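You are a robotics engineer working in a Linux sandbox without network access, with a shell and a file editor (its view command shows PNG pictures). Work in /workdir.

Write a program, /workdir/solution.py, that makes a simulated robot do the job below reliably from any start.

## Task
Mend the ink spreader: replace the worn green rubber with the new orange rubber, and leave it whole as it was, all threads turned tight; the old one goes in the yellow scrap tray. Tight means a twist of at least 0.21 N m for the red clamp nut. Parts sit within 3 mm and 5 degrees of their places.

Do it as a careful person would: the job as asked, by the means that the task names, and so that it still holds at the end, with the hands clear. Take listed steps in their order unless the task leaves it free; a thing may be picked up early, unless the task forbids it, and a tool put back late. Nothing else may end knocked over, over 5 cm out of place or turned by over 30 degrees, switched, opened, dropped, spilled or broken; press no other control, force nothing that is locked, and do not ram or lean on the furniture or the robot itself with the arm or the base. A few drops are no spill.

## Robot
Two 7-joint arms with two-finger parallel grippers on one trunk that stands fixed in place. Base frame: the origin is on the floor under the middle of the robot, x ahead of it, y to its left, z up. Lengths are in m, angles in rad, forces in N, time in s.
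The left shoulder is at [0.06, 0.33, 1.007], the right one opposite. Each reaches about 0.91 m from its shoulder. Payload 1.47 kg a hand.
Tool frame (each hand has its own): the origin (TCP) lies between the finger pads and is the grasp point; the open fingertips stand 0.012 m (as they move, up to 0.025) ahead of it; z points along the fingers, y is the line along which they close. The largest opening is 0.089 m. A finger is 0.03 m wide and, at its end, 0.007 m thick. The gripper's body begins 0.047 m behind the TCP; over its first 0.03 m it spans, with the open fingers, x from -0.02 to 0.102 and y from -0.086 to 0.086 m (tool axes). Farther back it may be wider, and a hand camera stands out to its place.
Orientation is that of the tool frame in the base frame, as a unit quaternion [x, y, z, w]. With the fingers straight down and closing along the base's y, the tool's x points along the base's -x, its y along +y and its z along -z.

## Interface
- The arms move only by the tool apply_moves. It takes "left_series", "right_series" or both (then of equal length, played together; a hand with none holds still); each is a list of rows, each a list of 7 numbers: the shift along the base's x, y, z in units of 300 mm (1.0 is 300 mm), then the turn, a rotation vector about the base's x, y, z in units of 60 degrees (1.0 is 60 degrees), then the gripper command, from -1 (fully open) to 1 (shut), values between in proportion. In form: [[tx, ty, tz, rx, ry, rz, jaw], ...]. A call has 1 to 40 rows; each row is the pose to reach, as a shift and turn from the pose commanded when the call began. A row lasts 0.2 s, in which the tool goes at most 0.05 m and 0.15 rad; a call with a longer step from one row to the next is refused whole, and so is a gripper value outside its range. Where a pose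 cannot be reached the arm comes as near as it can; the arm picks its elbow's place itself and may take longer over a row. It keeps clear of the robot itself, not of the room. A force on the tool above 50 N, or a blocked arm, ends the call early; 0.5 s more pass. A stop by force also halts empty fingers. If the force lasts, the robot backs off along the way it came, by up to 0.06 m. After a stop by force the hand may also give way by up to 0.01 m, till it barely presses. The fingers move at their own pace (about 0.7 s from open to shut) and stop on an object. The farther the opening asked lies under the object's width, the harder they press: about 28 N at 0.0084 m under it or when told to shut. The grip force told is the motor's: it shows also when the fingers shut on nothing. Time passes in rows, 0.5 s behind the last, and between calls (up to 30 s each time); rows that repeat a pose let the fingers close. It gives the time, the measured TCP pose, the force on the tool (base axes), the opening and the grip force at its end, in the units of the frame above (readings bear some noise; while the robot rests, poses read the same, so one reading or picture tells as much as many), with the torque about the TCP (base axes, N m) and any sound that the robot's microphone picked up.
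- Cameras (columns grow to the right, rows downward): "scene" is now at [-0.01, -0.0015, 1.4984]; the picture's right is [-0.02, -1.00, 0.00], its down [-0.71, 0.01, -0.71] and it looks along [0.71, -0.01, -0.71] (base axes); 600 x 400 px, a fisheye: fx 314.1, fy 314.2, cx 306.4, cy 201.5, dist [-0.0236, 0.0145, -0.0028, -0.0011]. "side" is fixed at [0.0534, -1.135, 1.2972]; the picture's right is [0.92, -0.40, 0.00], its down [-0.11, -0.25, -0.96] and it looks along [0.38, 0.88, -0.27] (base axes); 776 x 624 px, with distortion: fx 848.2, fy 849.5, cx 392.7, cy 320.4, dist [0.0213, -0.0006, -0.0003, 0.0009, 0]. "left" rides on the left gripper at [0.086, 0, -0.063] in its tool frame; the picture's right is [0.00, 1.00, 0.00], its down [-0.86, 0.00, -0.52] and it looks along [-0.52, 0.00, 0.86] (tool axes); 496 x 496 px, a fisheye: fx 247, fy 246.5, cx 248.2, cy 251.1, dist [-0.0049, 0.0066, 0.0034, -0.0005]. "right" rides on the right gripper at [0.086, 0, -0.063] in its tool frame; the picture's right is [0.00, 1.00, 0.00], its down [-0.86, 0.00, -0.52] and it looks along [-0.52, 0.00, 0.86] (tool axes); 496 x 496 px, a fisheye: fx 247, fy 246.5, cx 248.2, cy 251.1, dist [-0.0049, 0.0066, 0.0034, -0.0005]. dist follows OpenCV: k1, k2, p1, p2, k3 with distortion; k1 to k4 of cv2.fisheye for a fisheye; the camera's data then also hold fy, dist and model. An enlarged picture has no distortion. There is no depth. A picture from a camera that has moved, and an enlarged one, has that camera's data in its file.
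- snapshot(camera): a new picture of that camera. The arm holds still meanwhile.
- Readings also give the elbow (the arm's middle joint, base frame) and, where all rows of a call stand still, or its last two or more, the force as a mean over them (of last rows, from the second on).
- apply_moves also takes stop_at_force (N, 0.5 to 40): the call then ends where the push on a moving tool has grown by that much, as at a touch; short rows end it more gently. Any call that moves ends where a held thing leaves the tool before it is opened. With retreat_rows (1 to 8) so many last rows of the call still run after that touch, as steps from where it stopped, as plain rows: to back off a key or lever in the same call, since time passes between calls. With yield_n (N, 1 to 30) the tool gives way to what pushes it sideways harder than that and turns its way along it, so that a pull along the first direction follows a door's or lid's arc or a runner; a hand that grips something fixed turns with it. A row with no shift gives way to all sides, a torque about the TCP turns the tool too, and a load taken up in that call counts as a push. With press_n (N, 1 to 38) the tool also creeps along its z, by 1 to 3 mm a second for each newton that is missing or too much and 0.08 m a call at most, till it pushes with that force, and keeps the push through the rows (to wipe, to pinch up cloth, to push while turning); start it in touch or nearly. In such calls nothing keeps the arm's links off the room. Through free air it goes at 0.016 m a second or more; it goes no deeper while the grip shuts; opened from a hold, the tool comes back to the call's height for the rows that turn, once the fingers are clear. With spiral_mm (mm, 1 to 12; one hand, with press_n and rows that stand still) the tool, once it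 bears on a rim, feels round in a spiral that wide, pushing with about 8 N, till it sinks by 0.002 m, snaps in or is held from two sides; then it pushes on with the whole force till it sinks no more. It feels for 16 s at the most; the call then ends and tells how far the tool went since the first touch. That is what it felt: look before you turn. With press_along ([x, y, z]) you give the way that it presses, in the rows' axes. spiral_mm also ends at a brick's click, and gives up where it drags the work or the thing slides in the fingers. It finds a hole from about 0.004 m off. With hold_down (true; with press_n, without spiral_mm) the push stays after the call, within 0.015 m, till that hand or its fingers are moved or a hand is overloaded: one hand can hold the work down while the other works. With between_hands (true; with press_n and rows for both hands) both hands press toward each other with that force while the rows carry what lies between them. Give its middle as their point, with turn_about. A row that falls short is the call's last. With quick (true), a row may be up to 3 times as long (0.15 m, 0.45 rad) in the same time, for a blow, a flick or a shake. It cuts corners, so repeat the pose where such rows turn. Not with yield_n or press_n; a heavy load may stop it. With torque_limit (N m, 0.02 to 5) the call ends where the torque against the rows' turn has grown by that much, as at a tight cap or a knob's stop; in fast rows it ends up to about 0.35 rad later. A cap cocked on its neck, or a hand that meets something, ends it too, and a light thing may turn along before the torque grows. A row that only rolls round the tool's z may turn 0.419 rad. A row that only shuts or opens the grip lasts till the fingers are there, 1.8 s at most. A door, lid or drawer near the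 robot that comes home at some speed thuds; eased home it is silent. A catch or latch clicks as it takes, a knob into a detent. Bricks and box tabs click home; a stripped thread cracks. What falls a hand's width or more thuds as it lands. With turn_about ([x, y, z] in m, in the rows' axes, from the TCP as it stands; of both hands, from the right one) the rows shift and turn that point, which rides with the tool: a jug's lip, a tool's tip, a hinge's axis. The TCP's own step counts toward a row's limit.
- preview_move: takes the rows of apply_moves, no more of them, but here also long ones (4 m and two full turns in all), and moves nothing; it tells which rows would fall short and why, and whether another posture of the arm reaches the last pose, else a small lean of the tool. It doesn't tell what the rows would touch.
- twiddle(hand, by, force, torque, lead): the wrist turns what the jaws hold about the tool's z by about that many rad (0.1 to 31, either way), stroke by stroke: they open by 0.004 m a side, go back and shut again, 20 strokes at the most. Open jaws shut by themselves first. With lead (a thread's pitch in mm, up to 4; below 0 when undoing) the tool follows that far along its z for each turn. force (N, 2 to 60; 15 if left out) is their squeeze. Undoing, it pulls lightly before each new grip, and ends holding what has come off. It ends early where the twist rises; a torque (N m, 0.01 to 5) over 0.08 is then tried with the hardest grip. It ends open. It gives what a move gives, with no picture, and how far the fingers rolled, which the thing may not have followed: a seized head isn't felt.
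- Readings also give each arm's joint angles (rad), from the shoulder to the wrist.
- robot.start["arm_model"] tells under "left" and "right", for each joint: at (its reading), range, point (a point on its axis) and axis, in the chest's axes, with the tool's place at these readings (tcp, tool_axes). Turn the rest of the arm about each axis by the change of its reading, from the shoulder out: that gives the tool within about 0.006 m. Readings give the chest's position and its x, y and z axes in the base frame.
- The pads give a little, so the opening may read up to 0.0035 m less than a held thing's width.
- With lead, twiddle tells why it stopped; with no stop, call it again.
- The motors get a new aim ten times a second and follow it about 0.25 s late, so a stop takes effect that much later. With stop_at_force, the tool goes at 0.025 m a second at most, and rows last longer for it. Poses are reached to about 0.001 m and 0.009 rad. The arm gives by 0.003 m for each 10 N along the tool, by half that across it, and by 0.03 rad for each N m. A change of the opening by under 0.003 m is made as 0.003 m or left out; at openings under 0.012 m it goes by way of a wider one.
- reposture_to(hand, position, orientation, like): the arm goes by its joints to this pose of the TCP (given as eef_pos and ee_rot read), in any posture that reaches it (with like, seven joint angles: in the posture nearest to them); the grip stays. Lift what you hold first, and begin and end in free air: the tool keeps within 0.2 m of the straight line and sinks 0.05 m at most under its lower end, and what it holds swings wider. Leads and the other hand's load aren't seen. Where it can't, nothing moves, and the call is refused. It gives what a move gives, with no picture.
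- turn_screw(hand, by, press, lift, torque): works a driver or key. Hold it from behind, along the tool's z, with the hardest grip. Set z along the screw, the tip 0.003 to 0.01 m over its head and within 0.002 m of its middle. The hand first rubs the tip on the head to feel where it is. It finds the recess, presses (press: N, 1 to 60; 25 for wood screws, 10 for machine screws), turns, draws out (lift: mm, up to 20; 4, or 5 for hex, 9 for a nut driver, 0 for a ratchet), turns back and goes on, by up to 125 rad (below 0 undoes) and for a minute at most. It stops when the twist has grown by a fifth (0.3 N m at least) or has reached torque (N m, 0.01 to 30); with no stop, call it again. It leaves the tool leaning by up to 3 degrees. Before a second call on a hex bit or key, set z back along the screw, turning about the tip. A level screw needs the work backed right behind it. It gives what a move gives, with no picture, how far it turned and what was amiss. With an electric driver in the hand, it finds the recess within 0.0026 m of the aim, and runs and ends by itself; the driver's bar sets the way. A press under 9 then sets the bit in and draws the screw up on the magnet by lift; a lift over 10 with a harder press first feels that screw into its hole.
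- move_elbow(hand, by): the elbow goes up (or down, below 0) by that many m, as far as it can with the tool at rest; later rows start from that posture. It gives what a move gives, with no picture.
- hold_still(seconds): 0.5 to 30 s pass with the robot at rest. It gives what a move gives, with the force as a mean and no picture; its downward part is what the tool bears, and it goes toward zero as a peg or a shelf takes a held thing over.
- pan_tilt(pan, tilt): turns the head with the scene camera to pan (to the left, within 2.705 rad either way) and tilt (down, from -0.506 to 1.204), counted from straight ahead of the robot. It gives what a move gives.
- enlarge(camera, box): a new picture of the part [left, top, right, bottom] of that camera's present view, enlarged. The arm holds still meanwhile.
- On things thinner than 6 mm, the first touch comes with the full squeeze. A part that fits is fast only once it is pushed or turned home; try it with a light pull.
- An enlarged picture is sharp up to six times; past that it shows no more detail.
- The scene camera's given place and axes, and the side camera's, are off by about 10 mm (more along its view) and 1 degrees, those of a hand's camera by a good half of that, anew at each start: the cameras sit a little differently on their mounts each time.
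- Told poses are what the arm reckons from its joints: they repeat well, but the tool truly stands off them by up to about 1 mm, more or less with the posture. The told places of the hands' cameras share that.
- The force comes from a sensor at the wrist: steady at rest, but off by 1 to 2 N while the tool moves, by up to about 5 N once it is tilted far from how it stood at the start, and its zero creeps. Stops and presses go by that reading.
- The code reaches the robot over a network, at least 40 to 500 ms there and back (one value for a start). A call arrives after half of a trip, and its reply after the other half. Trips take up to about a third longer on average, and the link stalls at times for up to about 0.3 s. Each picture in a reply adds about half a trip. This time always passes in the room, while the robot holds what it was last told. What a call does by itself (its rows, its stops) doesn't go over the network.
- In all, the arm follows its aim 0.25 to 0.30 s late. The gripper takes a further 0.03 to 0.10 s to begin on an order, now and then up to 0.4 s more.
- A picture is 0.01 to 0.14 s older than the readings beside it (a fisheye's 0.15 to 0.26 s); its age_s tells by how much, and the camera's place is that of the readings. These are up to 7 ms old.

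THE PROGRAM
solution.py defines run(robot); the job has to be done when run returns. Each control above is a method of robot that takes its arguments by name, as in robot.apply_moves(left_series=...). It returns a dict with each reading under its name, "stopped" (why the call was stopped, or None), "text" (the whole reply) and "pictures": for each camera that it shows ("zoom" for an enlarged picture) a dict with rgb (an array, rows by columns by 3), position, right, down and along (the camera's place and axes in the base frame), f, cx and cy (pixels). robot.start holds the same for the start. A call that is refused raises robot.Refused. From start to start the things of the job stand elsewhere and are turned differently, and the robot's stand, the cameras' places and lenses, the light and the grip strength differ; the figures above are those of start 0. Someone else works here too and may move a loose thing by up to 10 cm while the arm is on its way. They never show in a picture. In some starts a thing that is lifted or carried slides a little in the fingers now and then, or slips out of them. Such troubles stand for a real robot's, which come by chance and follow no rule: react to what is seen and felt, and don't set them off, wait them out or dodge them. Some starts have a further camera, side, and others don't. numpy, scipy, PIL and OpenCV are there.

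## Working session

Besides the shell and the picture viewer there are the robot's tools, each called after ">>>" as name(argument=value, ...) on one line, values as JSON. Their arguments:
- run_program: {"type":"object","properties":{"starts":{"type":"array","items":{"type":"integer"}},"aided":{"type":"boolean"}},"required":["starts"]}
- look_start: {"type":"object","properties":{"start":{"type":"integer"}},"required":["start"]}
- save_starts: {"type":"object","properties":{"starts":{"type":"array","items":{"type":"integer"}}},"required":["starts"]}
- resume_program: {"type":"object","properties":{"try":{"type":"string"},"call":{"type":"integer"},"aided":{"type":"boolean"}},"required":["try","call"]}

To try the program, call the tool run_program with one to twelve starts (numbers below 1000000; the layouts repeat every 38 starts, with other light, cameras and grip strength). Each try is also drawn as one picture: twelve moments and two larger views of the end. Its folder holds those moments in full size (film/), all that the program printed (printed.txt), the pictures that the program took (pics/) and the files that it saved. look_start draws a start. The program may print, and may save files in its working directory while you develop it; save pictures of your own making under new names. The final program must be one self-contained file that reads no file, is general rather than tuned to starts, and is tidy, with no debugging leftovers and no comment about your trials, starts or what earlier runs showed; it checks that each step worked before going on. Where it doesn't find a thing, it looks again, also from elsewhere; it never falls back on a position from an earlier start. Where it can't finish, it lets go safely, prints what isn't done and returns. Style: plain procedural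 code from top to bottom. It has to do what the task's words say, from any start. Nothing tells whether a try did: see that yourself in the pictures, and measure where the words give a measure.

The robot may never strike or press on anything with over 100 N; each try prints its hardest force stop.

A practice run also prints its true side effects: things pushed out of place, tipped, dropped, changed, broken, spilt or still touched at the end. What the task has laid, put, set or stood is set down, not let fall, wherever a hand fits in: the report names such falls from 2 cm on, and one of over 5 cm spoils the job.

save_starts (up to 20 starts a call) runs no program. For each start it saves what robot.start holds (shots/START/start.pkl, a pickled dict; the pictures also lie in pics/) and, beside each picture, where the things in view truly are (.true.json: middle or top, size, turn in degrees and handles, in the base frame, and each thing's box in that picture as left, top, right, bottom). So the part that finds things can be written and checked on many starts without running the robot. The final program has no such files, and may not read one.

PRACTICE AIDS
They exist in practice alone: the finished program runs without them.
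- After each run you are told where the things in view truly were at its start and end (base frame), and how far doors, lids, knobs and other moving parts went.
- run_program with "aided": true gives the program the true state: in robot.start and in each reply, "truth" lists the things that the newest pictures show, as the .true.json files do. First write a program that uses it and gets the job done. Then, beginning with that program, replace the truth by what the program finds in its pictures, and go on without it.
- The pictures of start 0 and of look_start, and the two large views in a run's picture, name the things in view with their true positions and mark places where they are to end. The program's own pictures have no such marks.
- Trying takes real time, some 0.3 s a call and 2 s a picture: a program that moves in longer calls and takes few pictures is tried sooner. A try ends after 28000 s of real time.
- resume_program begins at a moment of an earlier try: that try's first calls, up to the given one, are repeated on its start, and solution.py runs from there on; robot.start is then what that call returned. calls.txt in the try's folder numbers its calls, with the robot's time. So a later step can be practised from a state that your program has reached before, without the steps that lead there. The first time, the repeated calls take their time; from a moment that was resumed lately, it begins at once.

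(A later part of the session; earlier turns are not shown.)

```bash
cd /workdir; mkdir -p src; cat > src/a_base.py <<'EOF'
"""Mend the ink spreader: swap the worn green rubber for the new orange one.

A flat part's pose is [x, y, yaw]: the point midway between its two holes (or studs) and
the bearing of its back, which for the holder is the side of the handle.
"""
import cv2
import numpy as np
from scipy.optimize import least_squares
from scipy.spatial.transform import Rotation

# The spreader's build (m). Each hand corrects these heights by one touch.
BENCH = 0.85
RUBBER_THICK, BAR_THICK, NUT_THICK = 0.009, 0.008, 0.013
PLATE_TOP = BENCH + 0.008
RUBBER_TOP = PLATE_TOP + RUBBER_THICK
BAR_TOP = RUBBER_TOP + BAR_THICK
NUT_TOP = BAR_TOP + NUT_THICK
STUD_TOP = BENCH + 0.037
HANDLE_TOP = BENCH + 0.022
STOCK_TOP = BENCH + 0.025
TRAY_FLOOR, TRAY_RIM = BENCH + 0.004, BENCH + 0.025
STUD = 0.072                # a stud's distance from the middle
HALF_LENGTH = 0.110
NUT_WIDTH = 0.031
LEAD = 0.00125 / (2 * np.pi)  # thread advance per rad

# The robot.
FULL_OPEN = 0.0888
CAMERA_PLACE = np.array([0.086, 0.0, -0.063])
CAMERA_AXES = np.array([[0.0, 1.0, 0.0], [-0.85604, 0.0, -0.51691], [-0.51691, 0.0, 0.85604]])
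UP = np.array([0.0, 0.0, 1.0])


class Failed(Exception):
    """A step could not be done."""


# ---------------------------------------------------------------- geometry

def spot(pose, left=0.0, back=0.0, z=0.0):
    """The point that lies so far to the left and to the back of a pose, at height z."""
    c, s = np.cos(pose[2]), np.sin(pose[2])
    x, y = pose[0] + back * c - left * s, pose[1] + back * s + left * c
    return np.stack(np.broadcast_arrays(x, y, z), -1)


def pose_between(right, left):
    """The pose of a part from the places of its right and left hole."""
    return np.array([(right[0] + left[0]) / 2, (right[1] + left[1]) / 2,
                     np.arctan2(right[0] - left[0], left[1] - right[1])])


def wrap(angle):
    return (angle + np.pi) % (2 * np.pi) - np.pi


def gap(a, b):
    """Level distance between two points or poses."""
    return float(np.hypot(a[0] - b[0], a[1] - b[1]))


def at_height(point, z):
    return np.array([point[0], point[1], z])


# ---------------------------------------------------------------- arms

def orientation(yaw, pitch=0.0):
    """Fingers down, turned by yaw; pitch raises the camera's side."""
    return Rotation.from_euler('ZY', [yaw, np.pi + pitch])


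def new_hand(robot, name):
    """A hand's record: what it was last told, its last reading and its calibration."""
    hand = {'robot': robot, 'name': name, 'side': 1 if name == 'left' else -1,
            'reply': robot.start, 'width': FULL_OPEN, 'yaw': 0.0, 'pitch': 0.0,
            'mount': np.zeros(7), 'shifts': [], 'rise': 0.0}
    hand['shoulder'] = np.array([0.06, 0.33 * hand['side'], 1.007])
    take_present_pose(hand)
    return hand


def reading(hand, what):
    return np.array(hand['reply'][hand['name'] + '_' + what], float)


def take_present_pose(hand):
    """Go on from where the hand is, after a call that did not end where it was sent."""
    hand['pos'] = reading(hand, 'eef_pos')
    hand['rot'] = Rotation.from_quat(reading(hand, 'ee_rot'))
    x_axis = hand['rot'].as_matrix()[:, 0]
    hand['yaw'] += wrap(np.arctan2(-x_axis[1], -x_axis[0]) - hand['yaw'])


def row(shift, turn, width):
    return [float(v) for v in (*(np.asarray(shift) / 0.3), *(np.asarray(turn) / (np.pi / 3)),
                               1 - 2 * width / FULL_OPEN)]


def play(hand, rows, **options):
    hand['reply'] = hand['robot'].apply_moves(**{hand['name'] + '_series': rows}, **options)
    return hand['reply']['stopped']


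def move(hand, pos=None, yaw=None, pitch=None, width=None, step=0.045, guard=None, rest=0):
    """Go straight to a pose. With guard (N) it ends at a touch. Returns whether it got there."""
    pos = hand['pos'] if pos is None else np.asarray(pos, float)
    yaw = hand['yaw'] if yaw is None else yaw
    pitch = hand['pitch'] if pitch is None else pitch
    if abs(yaw - hand['yaw']) > 3.0 and not move(hand, (pos + hand['pos']) / 2, (yaw + hand['yaw']) / 2,
                                                 pitch, width, step, guard):
        return False
    hand['width'] = hand['width'] if width is None else width
    shift = pos - hand['pos']
    turn = (orientation(yaw, pitch) * hand['rot'].inv()).as_rotvec()
    options = {'stop_at_force': guard} if guard else {}
    if not guard and hand['width'] > 0 and np.linalg.norm(turn) > 0.5:
        options['quick'] = True
    turn_step = 0.3 if 'quick' in options else 0.14
    count = int(np.ceil(max(np.linalg.norm(shift) / step, np.linalg.norm(turn) / turn_step, 1)))
    count = min(count, 40 - rest)
    rows = [row(shift * k / count, turn * k / count, hand['width']) for k in range(1, count + 1)]
    stopped = play(hand, rows + rows[-1:] * rest, **options)
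    start = hand['pos']
    hand.update(pos=pos, yaw=yaw, pitch=pitch, rot=orientation(yaw, pitch))
    now = reading(hand, 'eef_pos')
    if stopped and guard and np.linalg.norm(turn) < 0.02 and shift.any():
        hand['pos'] = start + shift * ((now - start) @ shift) / (shift @ shift)
    elif stopped or np.linalg.norm(now - pos) > 0.008:
        take_present_pose(hand)
        return False
    return not stopped


def lift_to(hand, z, **options):
    return move(hand, at_height(hand['pos'], z), **options)


def set_jaws(hand, width):
    """Open to a width, or shut hard with 0. Returns the opening that results."""
    move(hand, width=width)
    return float(reading(hand, 'width'))


def holds(hand, width):
    return abs(reading(hand, 'width') - width) < 0.005 and reading(hand, 'grasp_force') > 5


def rest_force(hand):
    """The upward force on the tool at rest."""
    hand['reply'] = hand['robot'].hold_still(seconds=0.5)
    return float(reading(hand, 'wrist_force')[2])


def tool_height(hand, tips, width):
    """The TCP height that puts the fingertips at a height; they reach out as they close."""
    ahead = np.interp(width, [0.0, 0.02, 0.03, 0.04, 0.05, 0.06, 0.07, 0.089],
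                      [0.0248, 0.0258, 0.0254, 0.0246, 0.0232, 0.0216, 0.0194, 0.012])
    return tips + ahead + hand['rise']


def reach_limit(z):
    """How far from its shoulder, measured level, an upright tool can work at height z."""
    return 0.076 + np.sqrt(0.642 ** 2 - (z + 0.247 - 1.007) ** 2)


def in_reach(hand, pos):
    """The nearest point to pos at the same height that the upright tool reaches."""
    share = min(1.0, reach_limit(pos[2]) / gap(pos, hand['shoulder']))
    return at_height(hand['shoulder'] + (np.asarray(pos) - hand['shoulder']) * share, pos[2])


def travel(hand, pos, yaw, width=None, height=BENCH + 0.095):
    """Go over the things on the bench to a pose above them, and come to rest there."""
    pos = in_reach(hand, pos)
    if gap(pos, hand['pos']) > 0.004 and hand['pos'][2] < min(height, pos[2]) - 0.002:
        move(hand, in_reach(hand, at_height(hand['pos'], min(height, pos[2]))))
    if not move(hand, pos, yaw, 0.0, width, rest=2):
        raise Failed('the %s hand cannot get to its place' % hand['name'])


def stand_by(hand):
    """Rise and wait on the hand's own side, out of the other's way."""
    travel(hand, np.array([0.44, 0.34 * hand['side'], BENCH + 0.18]), hand['side'] * np.pi / 2)


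# ---------------------------------------------------------------- cameras

def mounted(told, mount):
    """A camera with its mount's shift, turn and focal error taken out."""
    return dict(told, place=told['place'] + mount[:3] @ told['axes'],
                axes=Rotation.from_rotvec(mount[3:6]).as_matrix() @ told['axes'],
                f=told['f'] * (1 + mount[6]), fy=told['fy'] * (1 + mount[6]))


def look(hand, box=None):
    """A picture of the resting hand's camera, placed in the frame of that arm's readings."""
    if box is None:
        picture = hand['robot'].snapshot(camera=hand['name'])['pictures'][hand['name']]
    else:
        picture = hand['robot'].enlarge(camera=hand['name'], box=box)['pictures']['zoom']
    axes = np.array([picture['right'], picture['down'], picture['along']])
    tool_axes = axes.T @ CAMERA_AXES
    tool_place = np.array(picture['position']) - tool_axes @ CAMERA_PLACE
    hand['shifts'].append(tool_place - reading(hand, 'eef_pos'))
    shift = np.median(hand['shifts'][-9:], axis=0)
    told = {'rgb': np.asarray(picture['rgb'], np.float32), 'place': picture['position'] - shift,
            'axes': axes, 'f': picture['f'], 'fy': picture.get('fy', picture['f']),
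            'cx': picture['cx'], 'cy': picture['cy'],
            'dist': picture['dist'] if picture.get('model') == 'fisheye' else None,
            'tool_place': tool_place - shift, 'tool_axes': tool_axes}
    return dict(mounted(told, hand['mount']), told=told)


def project(view, points):
    """The pixels at which points are seen."""
    ray = (np.asarray(points) - view['place']) @ view['axes'].T
    if view['dist'] is None:
        scale = 1 / np.maximum(ray[..., 2], 1e-6)
    else:
        radius = np.hypot(ray[..., 0], ray[..., 1]) + 1e-12
        angle = np.arctan2(radius, ray[..., 2])
        scale = angle * np.polyval([*view['dist'][::-1], 1], angle ** 2) / radius
    return np.stack([view['cx'] + view['f'] * scale * ray[..., 0],
                     view['cy'] + view['fy'] * scale * ray[..., 1]], -1)


def colours(view, points):
    """The colours seen at a two-dimensional array of points; black outside the picture."""
    pixels = project(view, points).astype(np.float32)
    return cv2.remap(view['rgb'], pixels[..., 0], pixels[..., 1], cv2.INTER_LINEAR)


def plane_grid(centre, z, half, cell):
    """A level square of points: rows run along x, columns along y."""
    steps = np.arange(-round(half / cell), round(half / cell) + 1) * cell
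    return spot([centre[0], centre[1], 0.0], steps[None, :], steps[:, None], z)


def ramp(value, low, high):
    return np.clip((value - low) / (high - low), 0, 1)


def colour_match(rgb, colour):
    """How well each pixel has a part's colour, from 0 to 1."""
    r, g, b = rgb[..., 0], rgb[..., 1], rgb[..., 2]
    if colour == 'red':
        return ramp((r - g - np.maximum(g - b, (b - g) / 2)) / (r + 25), 0.08, 0.2)
    if colour == 'green':
        return ramp((g - np.maximum(r, b)) / (g + 25), 0.02, 0.1)
    warmth = (r - b) / (r + 25)
    yellowness = (g - b) / np.maximum(r - b, 1)
    if colour == 'orange':
        return ramp(warmth, 0.2, 0.35) * ramp(yellowness, 0.1, 0.25) * ramp(yellowness, 0.92, 0.8)
    if colour == 'yellow':
        return ramp(warmth, 0.12, 0.25) * ramp(yellowness, 0.65, 0.8)
    return ramp(warmth, 0.04, 0.14) * ramp(warmth, 0.6, 0.5) * ramp(yellowness, 0.1, 0.3) * ramp(r, 50, 80)


def find_patch(view, colour, size, z, centre, half, turn=np.pi / 2):
    """The best rectangle (length, width) of a colour at a height: (pose of its middle, score)."""
    cell = 0.002
    grid = plane_grid(centre, z, half, cell)
    match = colour_match(colours(view, grid), colour).astype(np.float32)
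    kernel_grid = plane_grid([0, 0], 0, np.hypot(*size) / 2 + 0.02, cell)
    best, best_score = None, -1.0
    for yaw in np.arange(-turn, turn, np.radians(2.5)):
        back = kernel_grid[..., 0] * np.cos(yaw) + kernel_grid[..., 1] * np.sin(yaw)
        left = kernel_grid[..., 1] * np.cos(yaw) - kernel_grid[..., 0] * np.sin(yaw)
        outside = np.maximum(abs(left) - size[0] / 2, abs(back) - size[1] / 2)
        inner, border = outside < 0, (outside >= 0) & (outside < 0.016)
        kernel = (inner / inner.sum() - border / border.sum()).astype(np.float32)
        score = cv2.filter2D(match, -1, kernel, borderType=cv2.BORDER_CONSTANT)
        peak = np.unravel_index(score.argmax(), score.shape)
        if score[peak] > best_score:
            best, best_score = np.array([*grid[peak][:2], yaw]), float(score[peak])
    return best, best_score


def nut_hole(view, point):
    """The middle of the hole in a nut's upper face, from a point near it; None if not seen."""
    point = np.array(point, float)
    for _ in range(3):
        grid = plane_grid(point, point[2], 0.011, 0.00025)
        radius = np.linalg.norm(grid - point, axis=-1)
        rgb = colours(view, grid)
        red = rgb[..., 0] - (rgb[..., 1] + rgb[..., 2]) / 2
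        face = np.median(red[(radius > 0.0065) & (radius < 0.010)])
        hole = np.percentile(red[radius < 0.0045], 50)
        weight = ramp((face - red) / max(face - hole, 8), 0.25, 0.75) * (radius < 0.0075)
        if weight.sum() < 100:
            return None
        point = (grid * weight[..., None]).sum((0, 1)) / weight.sum()
    diameter = 2 * np.sqrt(weight.sum() / np.pi) * 0.00025
    return point if 0.0068 < diameter < 0.011 else None


def find_nuts(view, z, centre, half):
    """The middles of the red nuts whose upper faces lie at about that height, best first."""
    grid = plane_grid(centre, z, half + 0.02, 0.001)
    match = colour_match(colours(view, grid), 'red').astype(np.float32)
    radius = np.linalg.norm(plane_grid([0, 0], 0, 0.022, 0.001), axis=-1)
    face, hole, around = (radius > 0.006) & (radius < 0.0145), radius < 0.003, (radius > 0.018) & (radius < 0.022)
    kernel = face / face.sum() - 0.4 * hole / hole.sum() - 0.5 * around / around.sum()
    score = cv2.filter2D(match, -1, kernel.astype(np.float32), borderType=cv2.BORDER_CONSTANT)
    nuts = []
    while score.max() > 0.5:
        peak = grid[np.unravel_index(score.argmax(), score.shape)]
        score[np.linalg.norm(grid - peak, axis=-1) < 0.025] = 0
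        middle = nut_hole(view, peak)
        if middle is not None:
            nuts.append(middle)
    return nuts


def find_whole_spreader(view, centre, half):
    """The pose of the assembled spreader from its two nuts and the handle behind them."""
    nuts = sorted(find_nuts(view, NUT_TOP, centre, half), key=lambda nut: nut[1])
    best, best_share = None, 0.3
    for i, right in enumerate(nuts):
        for left in nuts[i + 1:]:
            if abs(gap(right, left) - 2 * STUD) < 0.016:
                pose = pose_between(right, left)
                handle = plane_grid(spot(pose, 0, 0.052), HANDLE_TOP, 0.02, 0.002)
                share = colour_match(colours(view, handle), 'wood').mean()
                if share > best_share:
                    best, best_share = pose, share
    return best

EOF
cat > src/dev_head.py <<'EOF'
# ---- development wrapper
import time as _time, pickle as _pickle, builtins as _b, traceback as _tb
_LOG = open('log.txt', 'w'); _VIEWS = []; _N = [0]; _LAST = {}
def note(*a):
    _LOG.write('## ' + ' '.join(np.array2string(x, precision=4, suppress_small=True) if isinstance(x, np.ndarray) else (f'{x:.4f}' if isinstance(x, float) else str(x)) for x in a) + '\n'); _LOG.flush()
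def print(*a):
    _b.print(*a); note('PRINT', *a)
_NAMES = {'spreader holder':'holder','new orange rubber':'new','clamp bar':'bar','red clamp nut':'nut','worn green rubber':'old','yellow scrap tray':'tray','rubber stock board':'board'}
class _Proxy:
    def __init__(s, r): s._r = r; s.start = r.start; s.Refused = r.Refused; s.truth = r.start.get('truth'); s.clock = 0
    def __getattr__(s, name):
        def call(**kw):
            import sys
            who = []; f = sys._getframe(1)
            while f and len(who) < 7:
                who.append(f.f_code.co_name); f = f.f_back
            who = '<'.join([w for w in who if w not in ('play','move','run','_run','lift_to','<module>','_run_code')][:3])
            r = getattr(s._r, name)(**kw); _N[0] += 1
            hs = [h for h in ('left','right') if h+'_series' in kw or kw.get('hand') == h] or ([_LAST['h']] if name == 'hold_still' and 'h' in _LAST else [])
            line = f"{_N[0]} {name[:5]} {who}"
            s.clock = r.get('clock', s.clock)
            for h in hs:
                if h+'_eef_pos' not in r: continue
                _LAST['h'] = h
                m = Rotation.from_quat(r[h+'_ee_rot']).as_matrix()
                line += f" {h[0]} t={r['clock']} p={r[h+'_eef_pos']} yaw={np.degrees(np.arctan2(-m[1,0],-m[0,0])):.1f} pit={np.degrees(m[2,0]):.1f} F={r[h+'_wrist_force']} T={r[h+'_torque']} w={r[h+'_width']} g={r[h+'_grasp_force']} q7={r[h+'_joint angles'][6]}"
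            ex = [l[:110] for l in r['text'].split('\n') if not l.startswith(('clock','left_','right_','chest','head','left joints','right joints','taken')) and 'has an f' not in l]
            if ex: line += ' !! ' + ' | '.join(ex)
            if r.get('pictures'): line += f' pic{len(_VIEWS)}'
            _LOG.write(line + '\n')
            if r.get('truth') and r.get('pictures'):
                s.truth = r['truth']
                t = [f"{_NAMES[t['name']]} {t['centre']} {t['yaw']:.0f}/{t['tilt']}" for t in r['truth'] if t['name'] in _NAMES]
                new = [x for x in t if x not in _LAST.setdefault('t', set())]; _LAST['t'] |= set(t)
                if new: _LOG.write('      truth: ' + '; '.join(new) + '\n')
            _LOG.flush()
            if r.get('pictures'): _VIEWS.append({'who': who, 'call': _N[0], 'truth': r.get('truth')})
            return r
        return call
_look = look
def look(hand, box=None):
    v = _look(hand, box)
    _VIEWS[-1].update({k: x for k, x in v.items() if k not in ('rgb', 'told')}, hand=hand['name'])
    return v
def _wrap_run(fn):
    def _run(robot):
        t0 = _time.time()
        try: fn(_Proxy(robot))
        except Exception: note(_tb.format_exc()); raise
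        finally:
            _pickle.dump(_VIEWS, open('views.pkl', 'wb')); note('real', _time.time() - t0)
    return _run
EOF
cat > src/b_prep.py <<'EOF'

# ---------------------------------------------------------------- getting ready

def survey(hand, find, what):
    """Look over the hand's side of the bench from one place after another until find sees its thing."""
    side = hand['side']
    for x, y, z, yaw in ((0.54, 0.18, 0.25, 0.15), (0.60, 0.10, 0.22, 0.5), (0.46, 0.28, 0.30, 0.15),
                         (0.62, 0.26, 0.22, 1.2), (0.52, 0.02, 0.28, 0.6), (0.56, 0.20, 0.25, 3.1)):
        travel(hand, np.array([x, y * side, BENCH + z]), yaw * side, FULL_OPEN)
        found = find(look(hand))
        if found is not None:
            return found
    raise Failed('%s is not to be seen' % what)


def see_spreader(view):
    return find_whole_spreader(view, [0.58, 0.0], 0.32)


def see_tray(view):
    pose, score = find_patch(view, 'yellow', (0.28, 0.13), TRAY_RIM - 0.005, [0.58, -0.28], 0.36)
    return pose if score > 0.6 else None


def see_stock(view):
    pose, score = find_patch(view, 'orange', (0.22, 0.048), STOCK_TOP, [0.58, 0.28], 0.36)
    return pose if score > 0.6 else None


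def calibrate(hand, spreader):
    """Work out how the hand's camera sits from views of the two nuts. Returns the spreader's pose."""
    side = hand['side']
    for _ in range(3):
        sightings = []
        for yaw, z in ((1.0, 0.15), (3.0, 0.15), (4.9, 0.15), (4.7, 0.085), (3.0, 0.085), (1.3, 0.085)):
            travel(hand, spot(spreader, 0.05 * side, -0.005, BENCH + z), yaw * side, FULL_OPEN)
            view = look(hand)
            for nut in find_nuts(view, NUT_TOP, spreader, 0.12):
                for end in (-1, 1):
                    if gap(nut, spot(spreader, end * STUD)) < 0.035:
                        sightings.append((view['told'], end, project(view, nut)))

        def misfit(guess):
            errors = [guess[:7] / ([0.02] * 3 + [0.035] * 3 + [0.01])]
            for told, end, pixel in sightings:
                view, nut = mounted(told, guess[:7]), spot(guess[7:], end * STUD, 0, NUT_TOP)
                errors.append((project(view, nut) - pixel) / view['f'] * np.linalg.norm(nut - view['place']) * 1000)
            return np.concatenate(errors)

        if len(sightings) >= 7:
            fit = least_squares(misfit, np.r_[np.zeros(7), spreader], x_scale=0.001, loss='soft_l1', f_scale=0.3)
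            note('calib', len(sightings), fit.x * 1000, np.abs(fit.fun[7:]).max(), np.std(fit.fun[7:]))
            if np.percentile(abs(fit.fun[7:]), 85) < 0.7:
                hand['mount'] = fit.x[:7]
                return fit.x[7:]
        spreader = survey(hand, see_spreader, 'the spreader')
    raise Failed('the %s camera could not be calibrated' % hand['name'])


def locate_whole(hand, spreader):
    """Hover over the hand's end of the assembled spreader and measure its pose afresh."""
    side = hand['side']
    for attempt in range(5):
        travel(hand, spot(spreader, side * 0.04, 0, BENCH + 0.125), spreader[2] + side * np.pi / 2)
        seen = find_whole_spreader(look(hand), spreader, 0.2)
        if seen is not None and gap(seen, spreader) < 0.02 and abs(seen[2] - spreader[2]) < 0.2:
            return seen
        spreader = survey(hand, see_spreader, 'the spreader') if seen is None else seen
    raise Failed('the spreader is not where it was seen')


def feel_height(hand, spreader):
    """Touch the clamp bar with the shut fingers, to know this arm's height error."""
    for _ in range(3):
        above = spot(spreader, hand['side'] * 0.032, 0, BAR_TOP + 0.04)
        travel(hand, above, spreader[2] + hand['side'] * np.pi / 2, 0.0)
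        hand['rise'] = 0.0
        expected = tool_height(hand, BAR_TOP, 0.0)
        touched = not lift_to(hand, expected - 0.006, step=0.003, guard=2.5)
        rise = reading(hand, 'eef_pos')[2] - expected
        lift_to(hand, above[2] + 0.01)
        note('rise', rise)
        if touched and abs(rise) < 0.005:
            hand['rise'] = rise
            return
        spreader = locate_whole(hand, spreader)
    raise Failed('the clamp bar is not at its height')

EOF
cat > src/x1.py <<'EOF'
def wrist_middle(hand):
    return hand['yaw'] - hand['side'] * reading(hand, 'joint angles')[6]

def roll_rows(start, end, rise0, rise1, width, pace=0.41):
    count = int(np.ceil(abs(end - start) / pace))
    return [row(UP * (rise0 + (rise1 - rise0) * k / count), UP * (start + (end - start) * k / count), width) for k in range(1, count + 1)]

def undo(hand, nut):
    STROKE = 5.6
    first = wrist_middle(hand) - STROKE / 2
    travel(hand, at_height(nut, NUT_TOP + 0.04), first, 0.046)
    nut = min(find_nuts(look(hand), NUT_TOP, nut, 0.03), key=lambda n: gap(n, nut))
    move(hand, at_height(nut, tool_height(hand, BAR_TOP + 0.002, NUT_WIDTH)), step=0.006, guard=5)
    set_jaws(hand, 0); look(hand)
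    play(hand, roll_rows(0, STROKE, 0, LEAD * STROKE, 0))
    hand['pos'] = hand['pos'] + UP * LEAD * STROKE; hand['yaw'] += STROKE; hand['rot'] = orientation(hand['yaw'])
    for k in range(6):
        rows = [row([0,0,0],[0,0,0],0.042)] + roll_rows(0, -STROKE, 0, 0, 0.042) + [row([0,0,0], -UP*STROKE, 0)] + roll_rows(-STROKE, 0, 0, LEAD * STROKE, 0)
        play(hand, rows); hand['pos'] = hand['pos'] + UP * LEAD * STROKE
        if k == 3:
            note('pull on thread', rest_force(hand)); z = hand['pos'][2]
            lift_to(hand, z + 0.004, step=0.002); note('pulled', rest_force(hand)); look(hand); lift_to(hand, z, step=0.002)
    note('before', rest_force(hand))
    lift_to(hand, hand['pos'][2] + 0.004, step=0.002); note('after', rest_force(hand))
    lift_to(hand, hand['pos'][2] + 0.012, rest=2); look(hand)

def tpose(robot, name, off=0.0):
    t = [t for t in robot.truth if t['name'] == name][0]
    p = np.array([t['centre'][0], t['centre'][1], np.radians(t['yaw'] + 90)])
    return np.array([*spot(p, 0, off)[:2], p[2]])

def put(hand, p, yaw, zc):
    travel(hand, at_height(p, hand['pos'][2]), yaw)
    lift_to(hand, zc + 0.008)
    lift_to(hand, zc - 0.004, step=0.003, guard=3); note('put at', reading(hand, 'eef_pos')[2] - zc)

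def run(robot):
    L, R = new_hand(robot, 'left'), new_hand(robot, 'right')
    stock = survey(L, see_stock, 'stock'); stand_by(L)
    tray = survey(R, see_tray, 'tray')
    sp = survey(R, see_spreader, 'spreader'); note(stock, tray, sp)
    for hand in (R, L):
        s = hand['side']
        sp = calibrate(hand, sp); feel_height(hand, sp); sp = locate_whole(hand, sp) if s < 0 else sp
        undo(hand, spot(sp, s * STUD))
        put(hand, spot(sp, s * 0.095, 0.064), sp[2] + s * np.pi / 2, tool_height(hand, BENCH + 0.002, NUT_WIDTH))
        set_jaws(hand, 0.045)
        travel(hand, spot(sp, s * 0.068, 0, BENCH + 0.115), sp[2] + s * np.pi / 2); look(hand)
        if s < 0:
            set_jaws(hand, FULL_OPEN); stand_by(hand)
            # the left hand calibrates with the right nut off: use truth for the test
            break
    note('done')
EOF
cat > build.sh <<'EOF'
#!/bin/bash
# usage: build.sh part...   (development build with logging)
cd /workdir/src; { cat a_base.py dev_head.py "$@"; echo; echo "run = _wrap_run(run)"; } > ../solution.py; python3 -m py_compile ../solution.py && echo built
EOF
chmod +x build.sh
python3 - <<'EOF'
s=open('/workdir/src/x1.py').read()
i=s.index("    for hand in (R, L):")
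s=s[:i]+'''    sp = calibrate(R, sp); feel_height(R, sp); stand_by(R)
    sp = calibrate(L, sp); feel_height(L, sp); stand_by(L)
    for hand in (R, L):
        s = hand['side']
        if s < 0: sp = locate_whole(hand, sp)
        else: travel(hand, spot(sp, s * 0.068, 0, BENCH + 0.115), sp[2] + s * np.pi / 2)
        undo(hand, spot(sp, s * STUD))
        put(hand, spot(sp, s * 0.095, 0.064), sp[2] + s * np.pi / 2, tool_height(hand, BENCH + 0.002, NUT_WIDTH))
        set_jaws(hand, 0.045)
        travel(hand, spot(sp, s * 0.068, 0, BENCH + 0.115), sp[2] + s * np.pi / 2); look(hand)
        if s < 0: stand_by(hand)
    for hand, name, off, back, width, bottom in ((L, 'clamp bar', 0, 0, 0.026, RUBBER_TOP), (R, 'worn green rubber', 0.009, -0.009, 0.048, PLATE_TOP)):
        s = hand['side']
        travel(hand, spot(sp, s * 0.068, back, BENCH + 0.115), sp[2] + s * np.pi / 2, width + 0.014); look(hand)
        sp = tpose(robot, name, off); yaw = sp[2] + s * np.pi / 2
        z = tool_height(hand, bottom + 0.0012, width)
        travel(hand, spot(sp, s * 0.068, back, z + 0.03), yaw); look(hand)
        lift_to(hand, z, step=0.005, guard=5); set_jaws(hand, 0); note('weight0', rest_force(hand)); look(hand)
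        for dz in (0.005, 0.015, 0.04):
            lift_to(hand, z + dz, step=0.004); note('weight', rest_force(hand)); look(hand)
        robot.snapshot(camera='side')
        if s > 0:
            put(hand, spot(sp, s * 0.068, 0.06), yaw, z + HANDLE_TOP - bottom)
        else:
            lift_to(hand, z + 0.05)
            put(hand, spot(tray, s * 0.068, 0), tray[2] + s * np.pi / 2, z + TRAY_FLOOR - bottom)
        set_jaws(hand, width + 0.014); lift_to(hand, BENCH + 0.115, rest=2); look(hand); stand_by(hand)
    hand = L; s = 1
    travel(hand, spot(sp, s * 0.04, 0, BENCH + 0.125), sp[2] + s * np.pi / 2, 0.062); look(hand)
    travel(hand, spot(sp, s * 0.068, 0, BENCH + 0.085), sp[2] + s * np.pi / 2, 0.062); look(hand)
    look(hand, [190, 240, 310, 360])
    travel(hand, spot(stock, s * 0.04, 0, BENCH + 0.125), stock[2] + s * np.pi / 2, 0.062); look(hand)
    st = tpose(robot, 'new orange rubber'); yaw = st[2] + s * np.pi / 2
    z = tool_height(hand, STOCK_TOP - RUBBER_THICK + 0.0012, 0.048)
    travel(hand, spot(st, s * 0.068, 0, z + 0.03), yaw); look(hand)
    lift_to(hand, z, step=0.005, guard=5); set_jaws(hand, 0); note('weight0', rest_force(hand)); look(hand)
    lift_to(hand, z + 0.04, step=0.01); note('weight', rest_force(hand)); look(hand)
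    travel(hand, spot(sp, s * 0.068, -0.05, z + 0.04), sp[2] + s * np.pi / 2); look(hand)
    travel(hand, spot(sp, s * 0.068, -0.009, z + 0.03), sp[2] + s * np.pi / 2); look(hand)
    robot.snapshot(camera='side')
    _pickle.dump([{k: v for k, v in h.items() if k != 'robot'} for h in (L, R)] + [sp], open('state.pkl', 'wb'))
'''
open('/workdir/src/x1.py','w').write(s)
EOF
./build.sh b_prep.py x1.py
```

```text
built
```

>>> run_program(starts=[0,5,9], aided=true)

```text
start 0: the program ran to its end; ended at 282 s after 178 calls; force stops 0; side effects: sq rubber is still touched; picture: runs/009_start0/film.png
truly, at the start (base frame, m): spreader holder middle [0.624, -0.012, 0.868], turned -73.0 degrees; new orange rubber middle [0.542, 0.289, 0.87], turned -84.0 degrees; clamp bar middle [0.589, -0.022, 0.871], turned -73.0 degrees; red clamp nut middle [0.568, 0.047, 0.881], turned -73.0 degrees; red clamp nut middle [0.61, -0.091, 0.881], turned -73.0 degrees; worn green rubber middle [0.58, -0.025, 0.862], turned -73.0 degrees; scrap top [0.552, -0.3, 0.854], turned -90.0 degrees; rubber stock board middle [0.542, 0.289, 0.858], turned -84.0 degrees; yellow scrap tray middle [0.552, -0.3, 0.862], turned -90.0 degrees
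truly, at the end (base frame, m): spreader holder middle [0.624, -0.01, 0.868], turned -71.0 degrees; new orange rubber middle [0.58, -0.026, 0.9], turned -71.0 degrees; clamp bar middle [0.646, -0.003, 0.876], turned -71.0 degrees; red clamp nut middle [0.621, 0.089, 0.856], turned 154.0 degrees; red clamp nut middle [0.678, -0.095, 0.856], turned -50.0 degrees; worn green rubber middle [0.551, -0.293, 0.858], turned -90.0 degrees; scrap top [0.552, -0.3, 0.854], turned -90.0 degrees; yellow scrap tray middle [0.552, -0.3, 0.862], turned -90.0 degrees; rubber stock board middle [0.542, 0.289, 0.858], turned -84.0 degrees; spreader leaflet middle [0.868, -0.004, 0.983], turned -95.0 degrees; first near wing screw middle [0.388, -0.646, 0.875], turned to 0.0 degrees (shut 0.0, open 180.0); first near register stop middle [0.392, -0.646, 0.843], slid to 0.0 (shut -0.04, open 0.04); front panel of the first station middle [0.627, -0.632, 0.85], its own corners [[0.588, -0.475, 0.85], [0.584, -0.775, 0.85], [0.69, -0.799, 0.85], [0.702, -0.481, 0.85]], 100% lying open
truly, parts that move: first near wing screw turns from 0 (shut) to 180 (open) degrees: 0 at the start, 0 to 0 on the way, 0 at the end; first near register stop slides from -40 (shut) to 40 (open) mm: 0 at the start, 0 to 0 on the way, 0 at the end

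start 5: the program ran to its end; ended at 340 s after 184 calls; force stops 0; side effects: sq rubber is still touched; picture: runs/009_start5/film.png
truly, at the start (base frame, m): spreader holder middle [0.554, -0.065, 0.868], turned -103.0 degrees; new orange rubber middle [0.552, 0.229, 0.87], turned -90.0 degrees; clamp bar middle [0.519, -0.057, 0.871], turned -103.0 degrees; red clamp nut middle [0.536, 0.013, 0.881], turned -103.0 degrees; red clamp nut middle [0.502, -0.127, 0.881], turned -103.0 degrees; worn green rubber middle [0.51, -0.055, 0.862], turned -103.0 degrees; scrap top [0.557, -0.347, 0.854], turned -85.0 degrees; rubber stock board middle [0.552, 0.229, 0.858], turned -90.0 degrees; yellow scrap tray middle [0.557, -0.347, 0.862], turned -85.0 degrees
truly, at the end (base frame, m): spreader holder middle [0.553, -0.065, 0.868], turned -103.0 degrees; new orange rubber middle [0.509, -0.055, 0.9], turned -103.0 degrees; clamp bar middle [0.577, -0.071, 0.876], turned -103.0 degrees; red clamp nut middle [0.605, 0.019, 0.856], turned 111.0 degrees; red clamp nut middle [0.56, -0.163, 0.856], turned -124.0 degrees; worn green rubber middle [0.554, -0.344, 0.858], turned -85.0 degrees; scrap top [0.557, -0.347, 0.854], turned -85.0 degrees; yellow scrap tray middle [0.557, -0.347, 0.862], turned -85.0 degrees; rubber stock board middle [0.552, 0.229, 0.858], turned -90.0 degrees; spreader leaflet middle [0.859, -0.043, 0.983], turned -87.0 degrees; first near wing screw middle [0.388, -0.696, 0.875], turned to 0.0 degrees (shut 0.0, open 180.0); first near register stop middle [0.393, -0.696, 0.843], slid to 0.0 (shut -0.04, open 0.04); front panel of the first station middle [0.627, -0.682, 0.85], its own corners [[0.588, -0.524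, 0.85], [0.584, -0.825, 0.85], [0.69, -0.849, 0.85], [0.702, -0.53, 0.85]], 100% lying open
truly, parts that move: first near register stop slides from -40 (shut) to 40 (open) mm: 0 at the start, 0 to 0 on the way, 0 at the end; first near wing screw turns from 0 (shut) to 180 (open) degrees: 0 at the start, 0 to 0 on the way, 0 at the end

start 9: the program ran to its end; ended at 332 s after 178 calls; force stops 0; side effects: sq rubber is still touched; picture: runs/009_start9/film.png
truly, at the start (base frame, m): spreader holder middle [0.625, -0.025, 0.868], turned -81.0 degrees; new orange rubber middle [0.591, 0.28, 0.87], turned -86.0 degrees; clamp bar middle [0.589, -0.031, 0.871], turned -81.0 degrees; red clamp nut middle [0.578, 0.04, 0.881], turned -81.0 degrees; red clamp nut middle [0.601, -0.102, 0.881], turned -81.0 degrees; worn green rubber middle [0.58, -0.033, 0.862], turned -81.0 degrees; scrap top [0.602, -0.3, 0.854], turned -90.0 degrees; yellow scrap tray middle [0.602, -0.3, 0.862], turned -90.0 degrees; rubber stock board middle [0.591, 0.28, 0.858], turned -86.0 degrees
truly, at the end (base frame, m): spreader holder middle [0.626, -0.024, 0.868], turned -79.0 degrees; new orange rubber middle [0.581, -0.032, 0.9], turned -79.0 degrees; clamp bar middle [0.649, -0.019, 0.876], turned -79.0 degrees; red clamp nut middle [0.64, 0.072, 0.856], turned 146.0 degrees; red clamp nut middle [0.668, -0.115, 0.856], turned -72.0 degrees; worn green rubber middle [0.579, -0.309, 0.858], turned -94.0 degrees; scrap top [0.598, -0.301, 0.854], turned -91.0 degrees; yellow scrap tray middle [0.598, -0.301, 0.862], turned -91.0 degrees; rubber stock board middle [0.591, 0.28, 0.858], turned -86.0 degrees; spreader leaflet middle [0.911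, 0.009, 0.983], turned -103.0 degrees; first near wing screw middle [0.438, -0.646, 0.875], turned to 0.0 degrees (shut 0.0, open 180.0); first near register stop middle [0.442, -0.646, 0.843], slid to 0.0 (shut -0.04, open 0.04); front panel of the first station middle [0.677, -0.632, 0.85], its own corners [[0.638, -0.475, 0.85], [0.634, -0.775, 0.85], [0.74, -0.799, 0.85], [0.752, -0.481, 0.85]], 100% lying open
truly, parts that move: first near wing screw turns from 0 (shut) to 180 (open) degrees: 0 at the start, 0 to 0 on the way, 0 at the end; first near register stop slides from -40 (shut) to 40 (open) mm: 0 at the start, 0 to 0 on the way, 0 at the end
```

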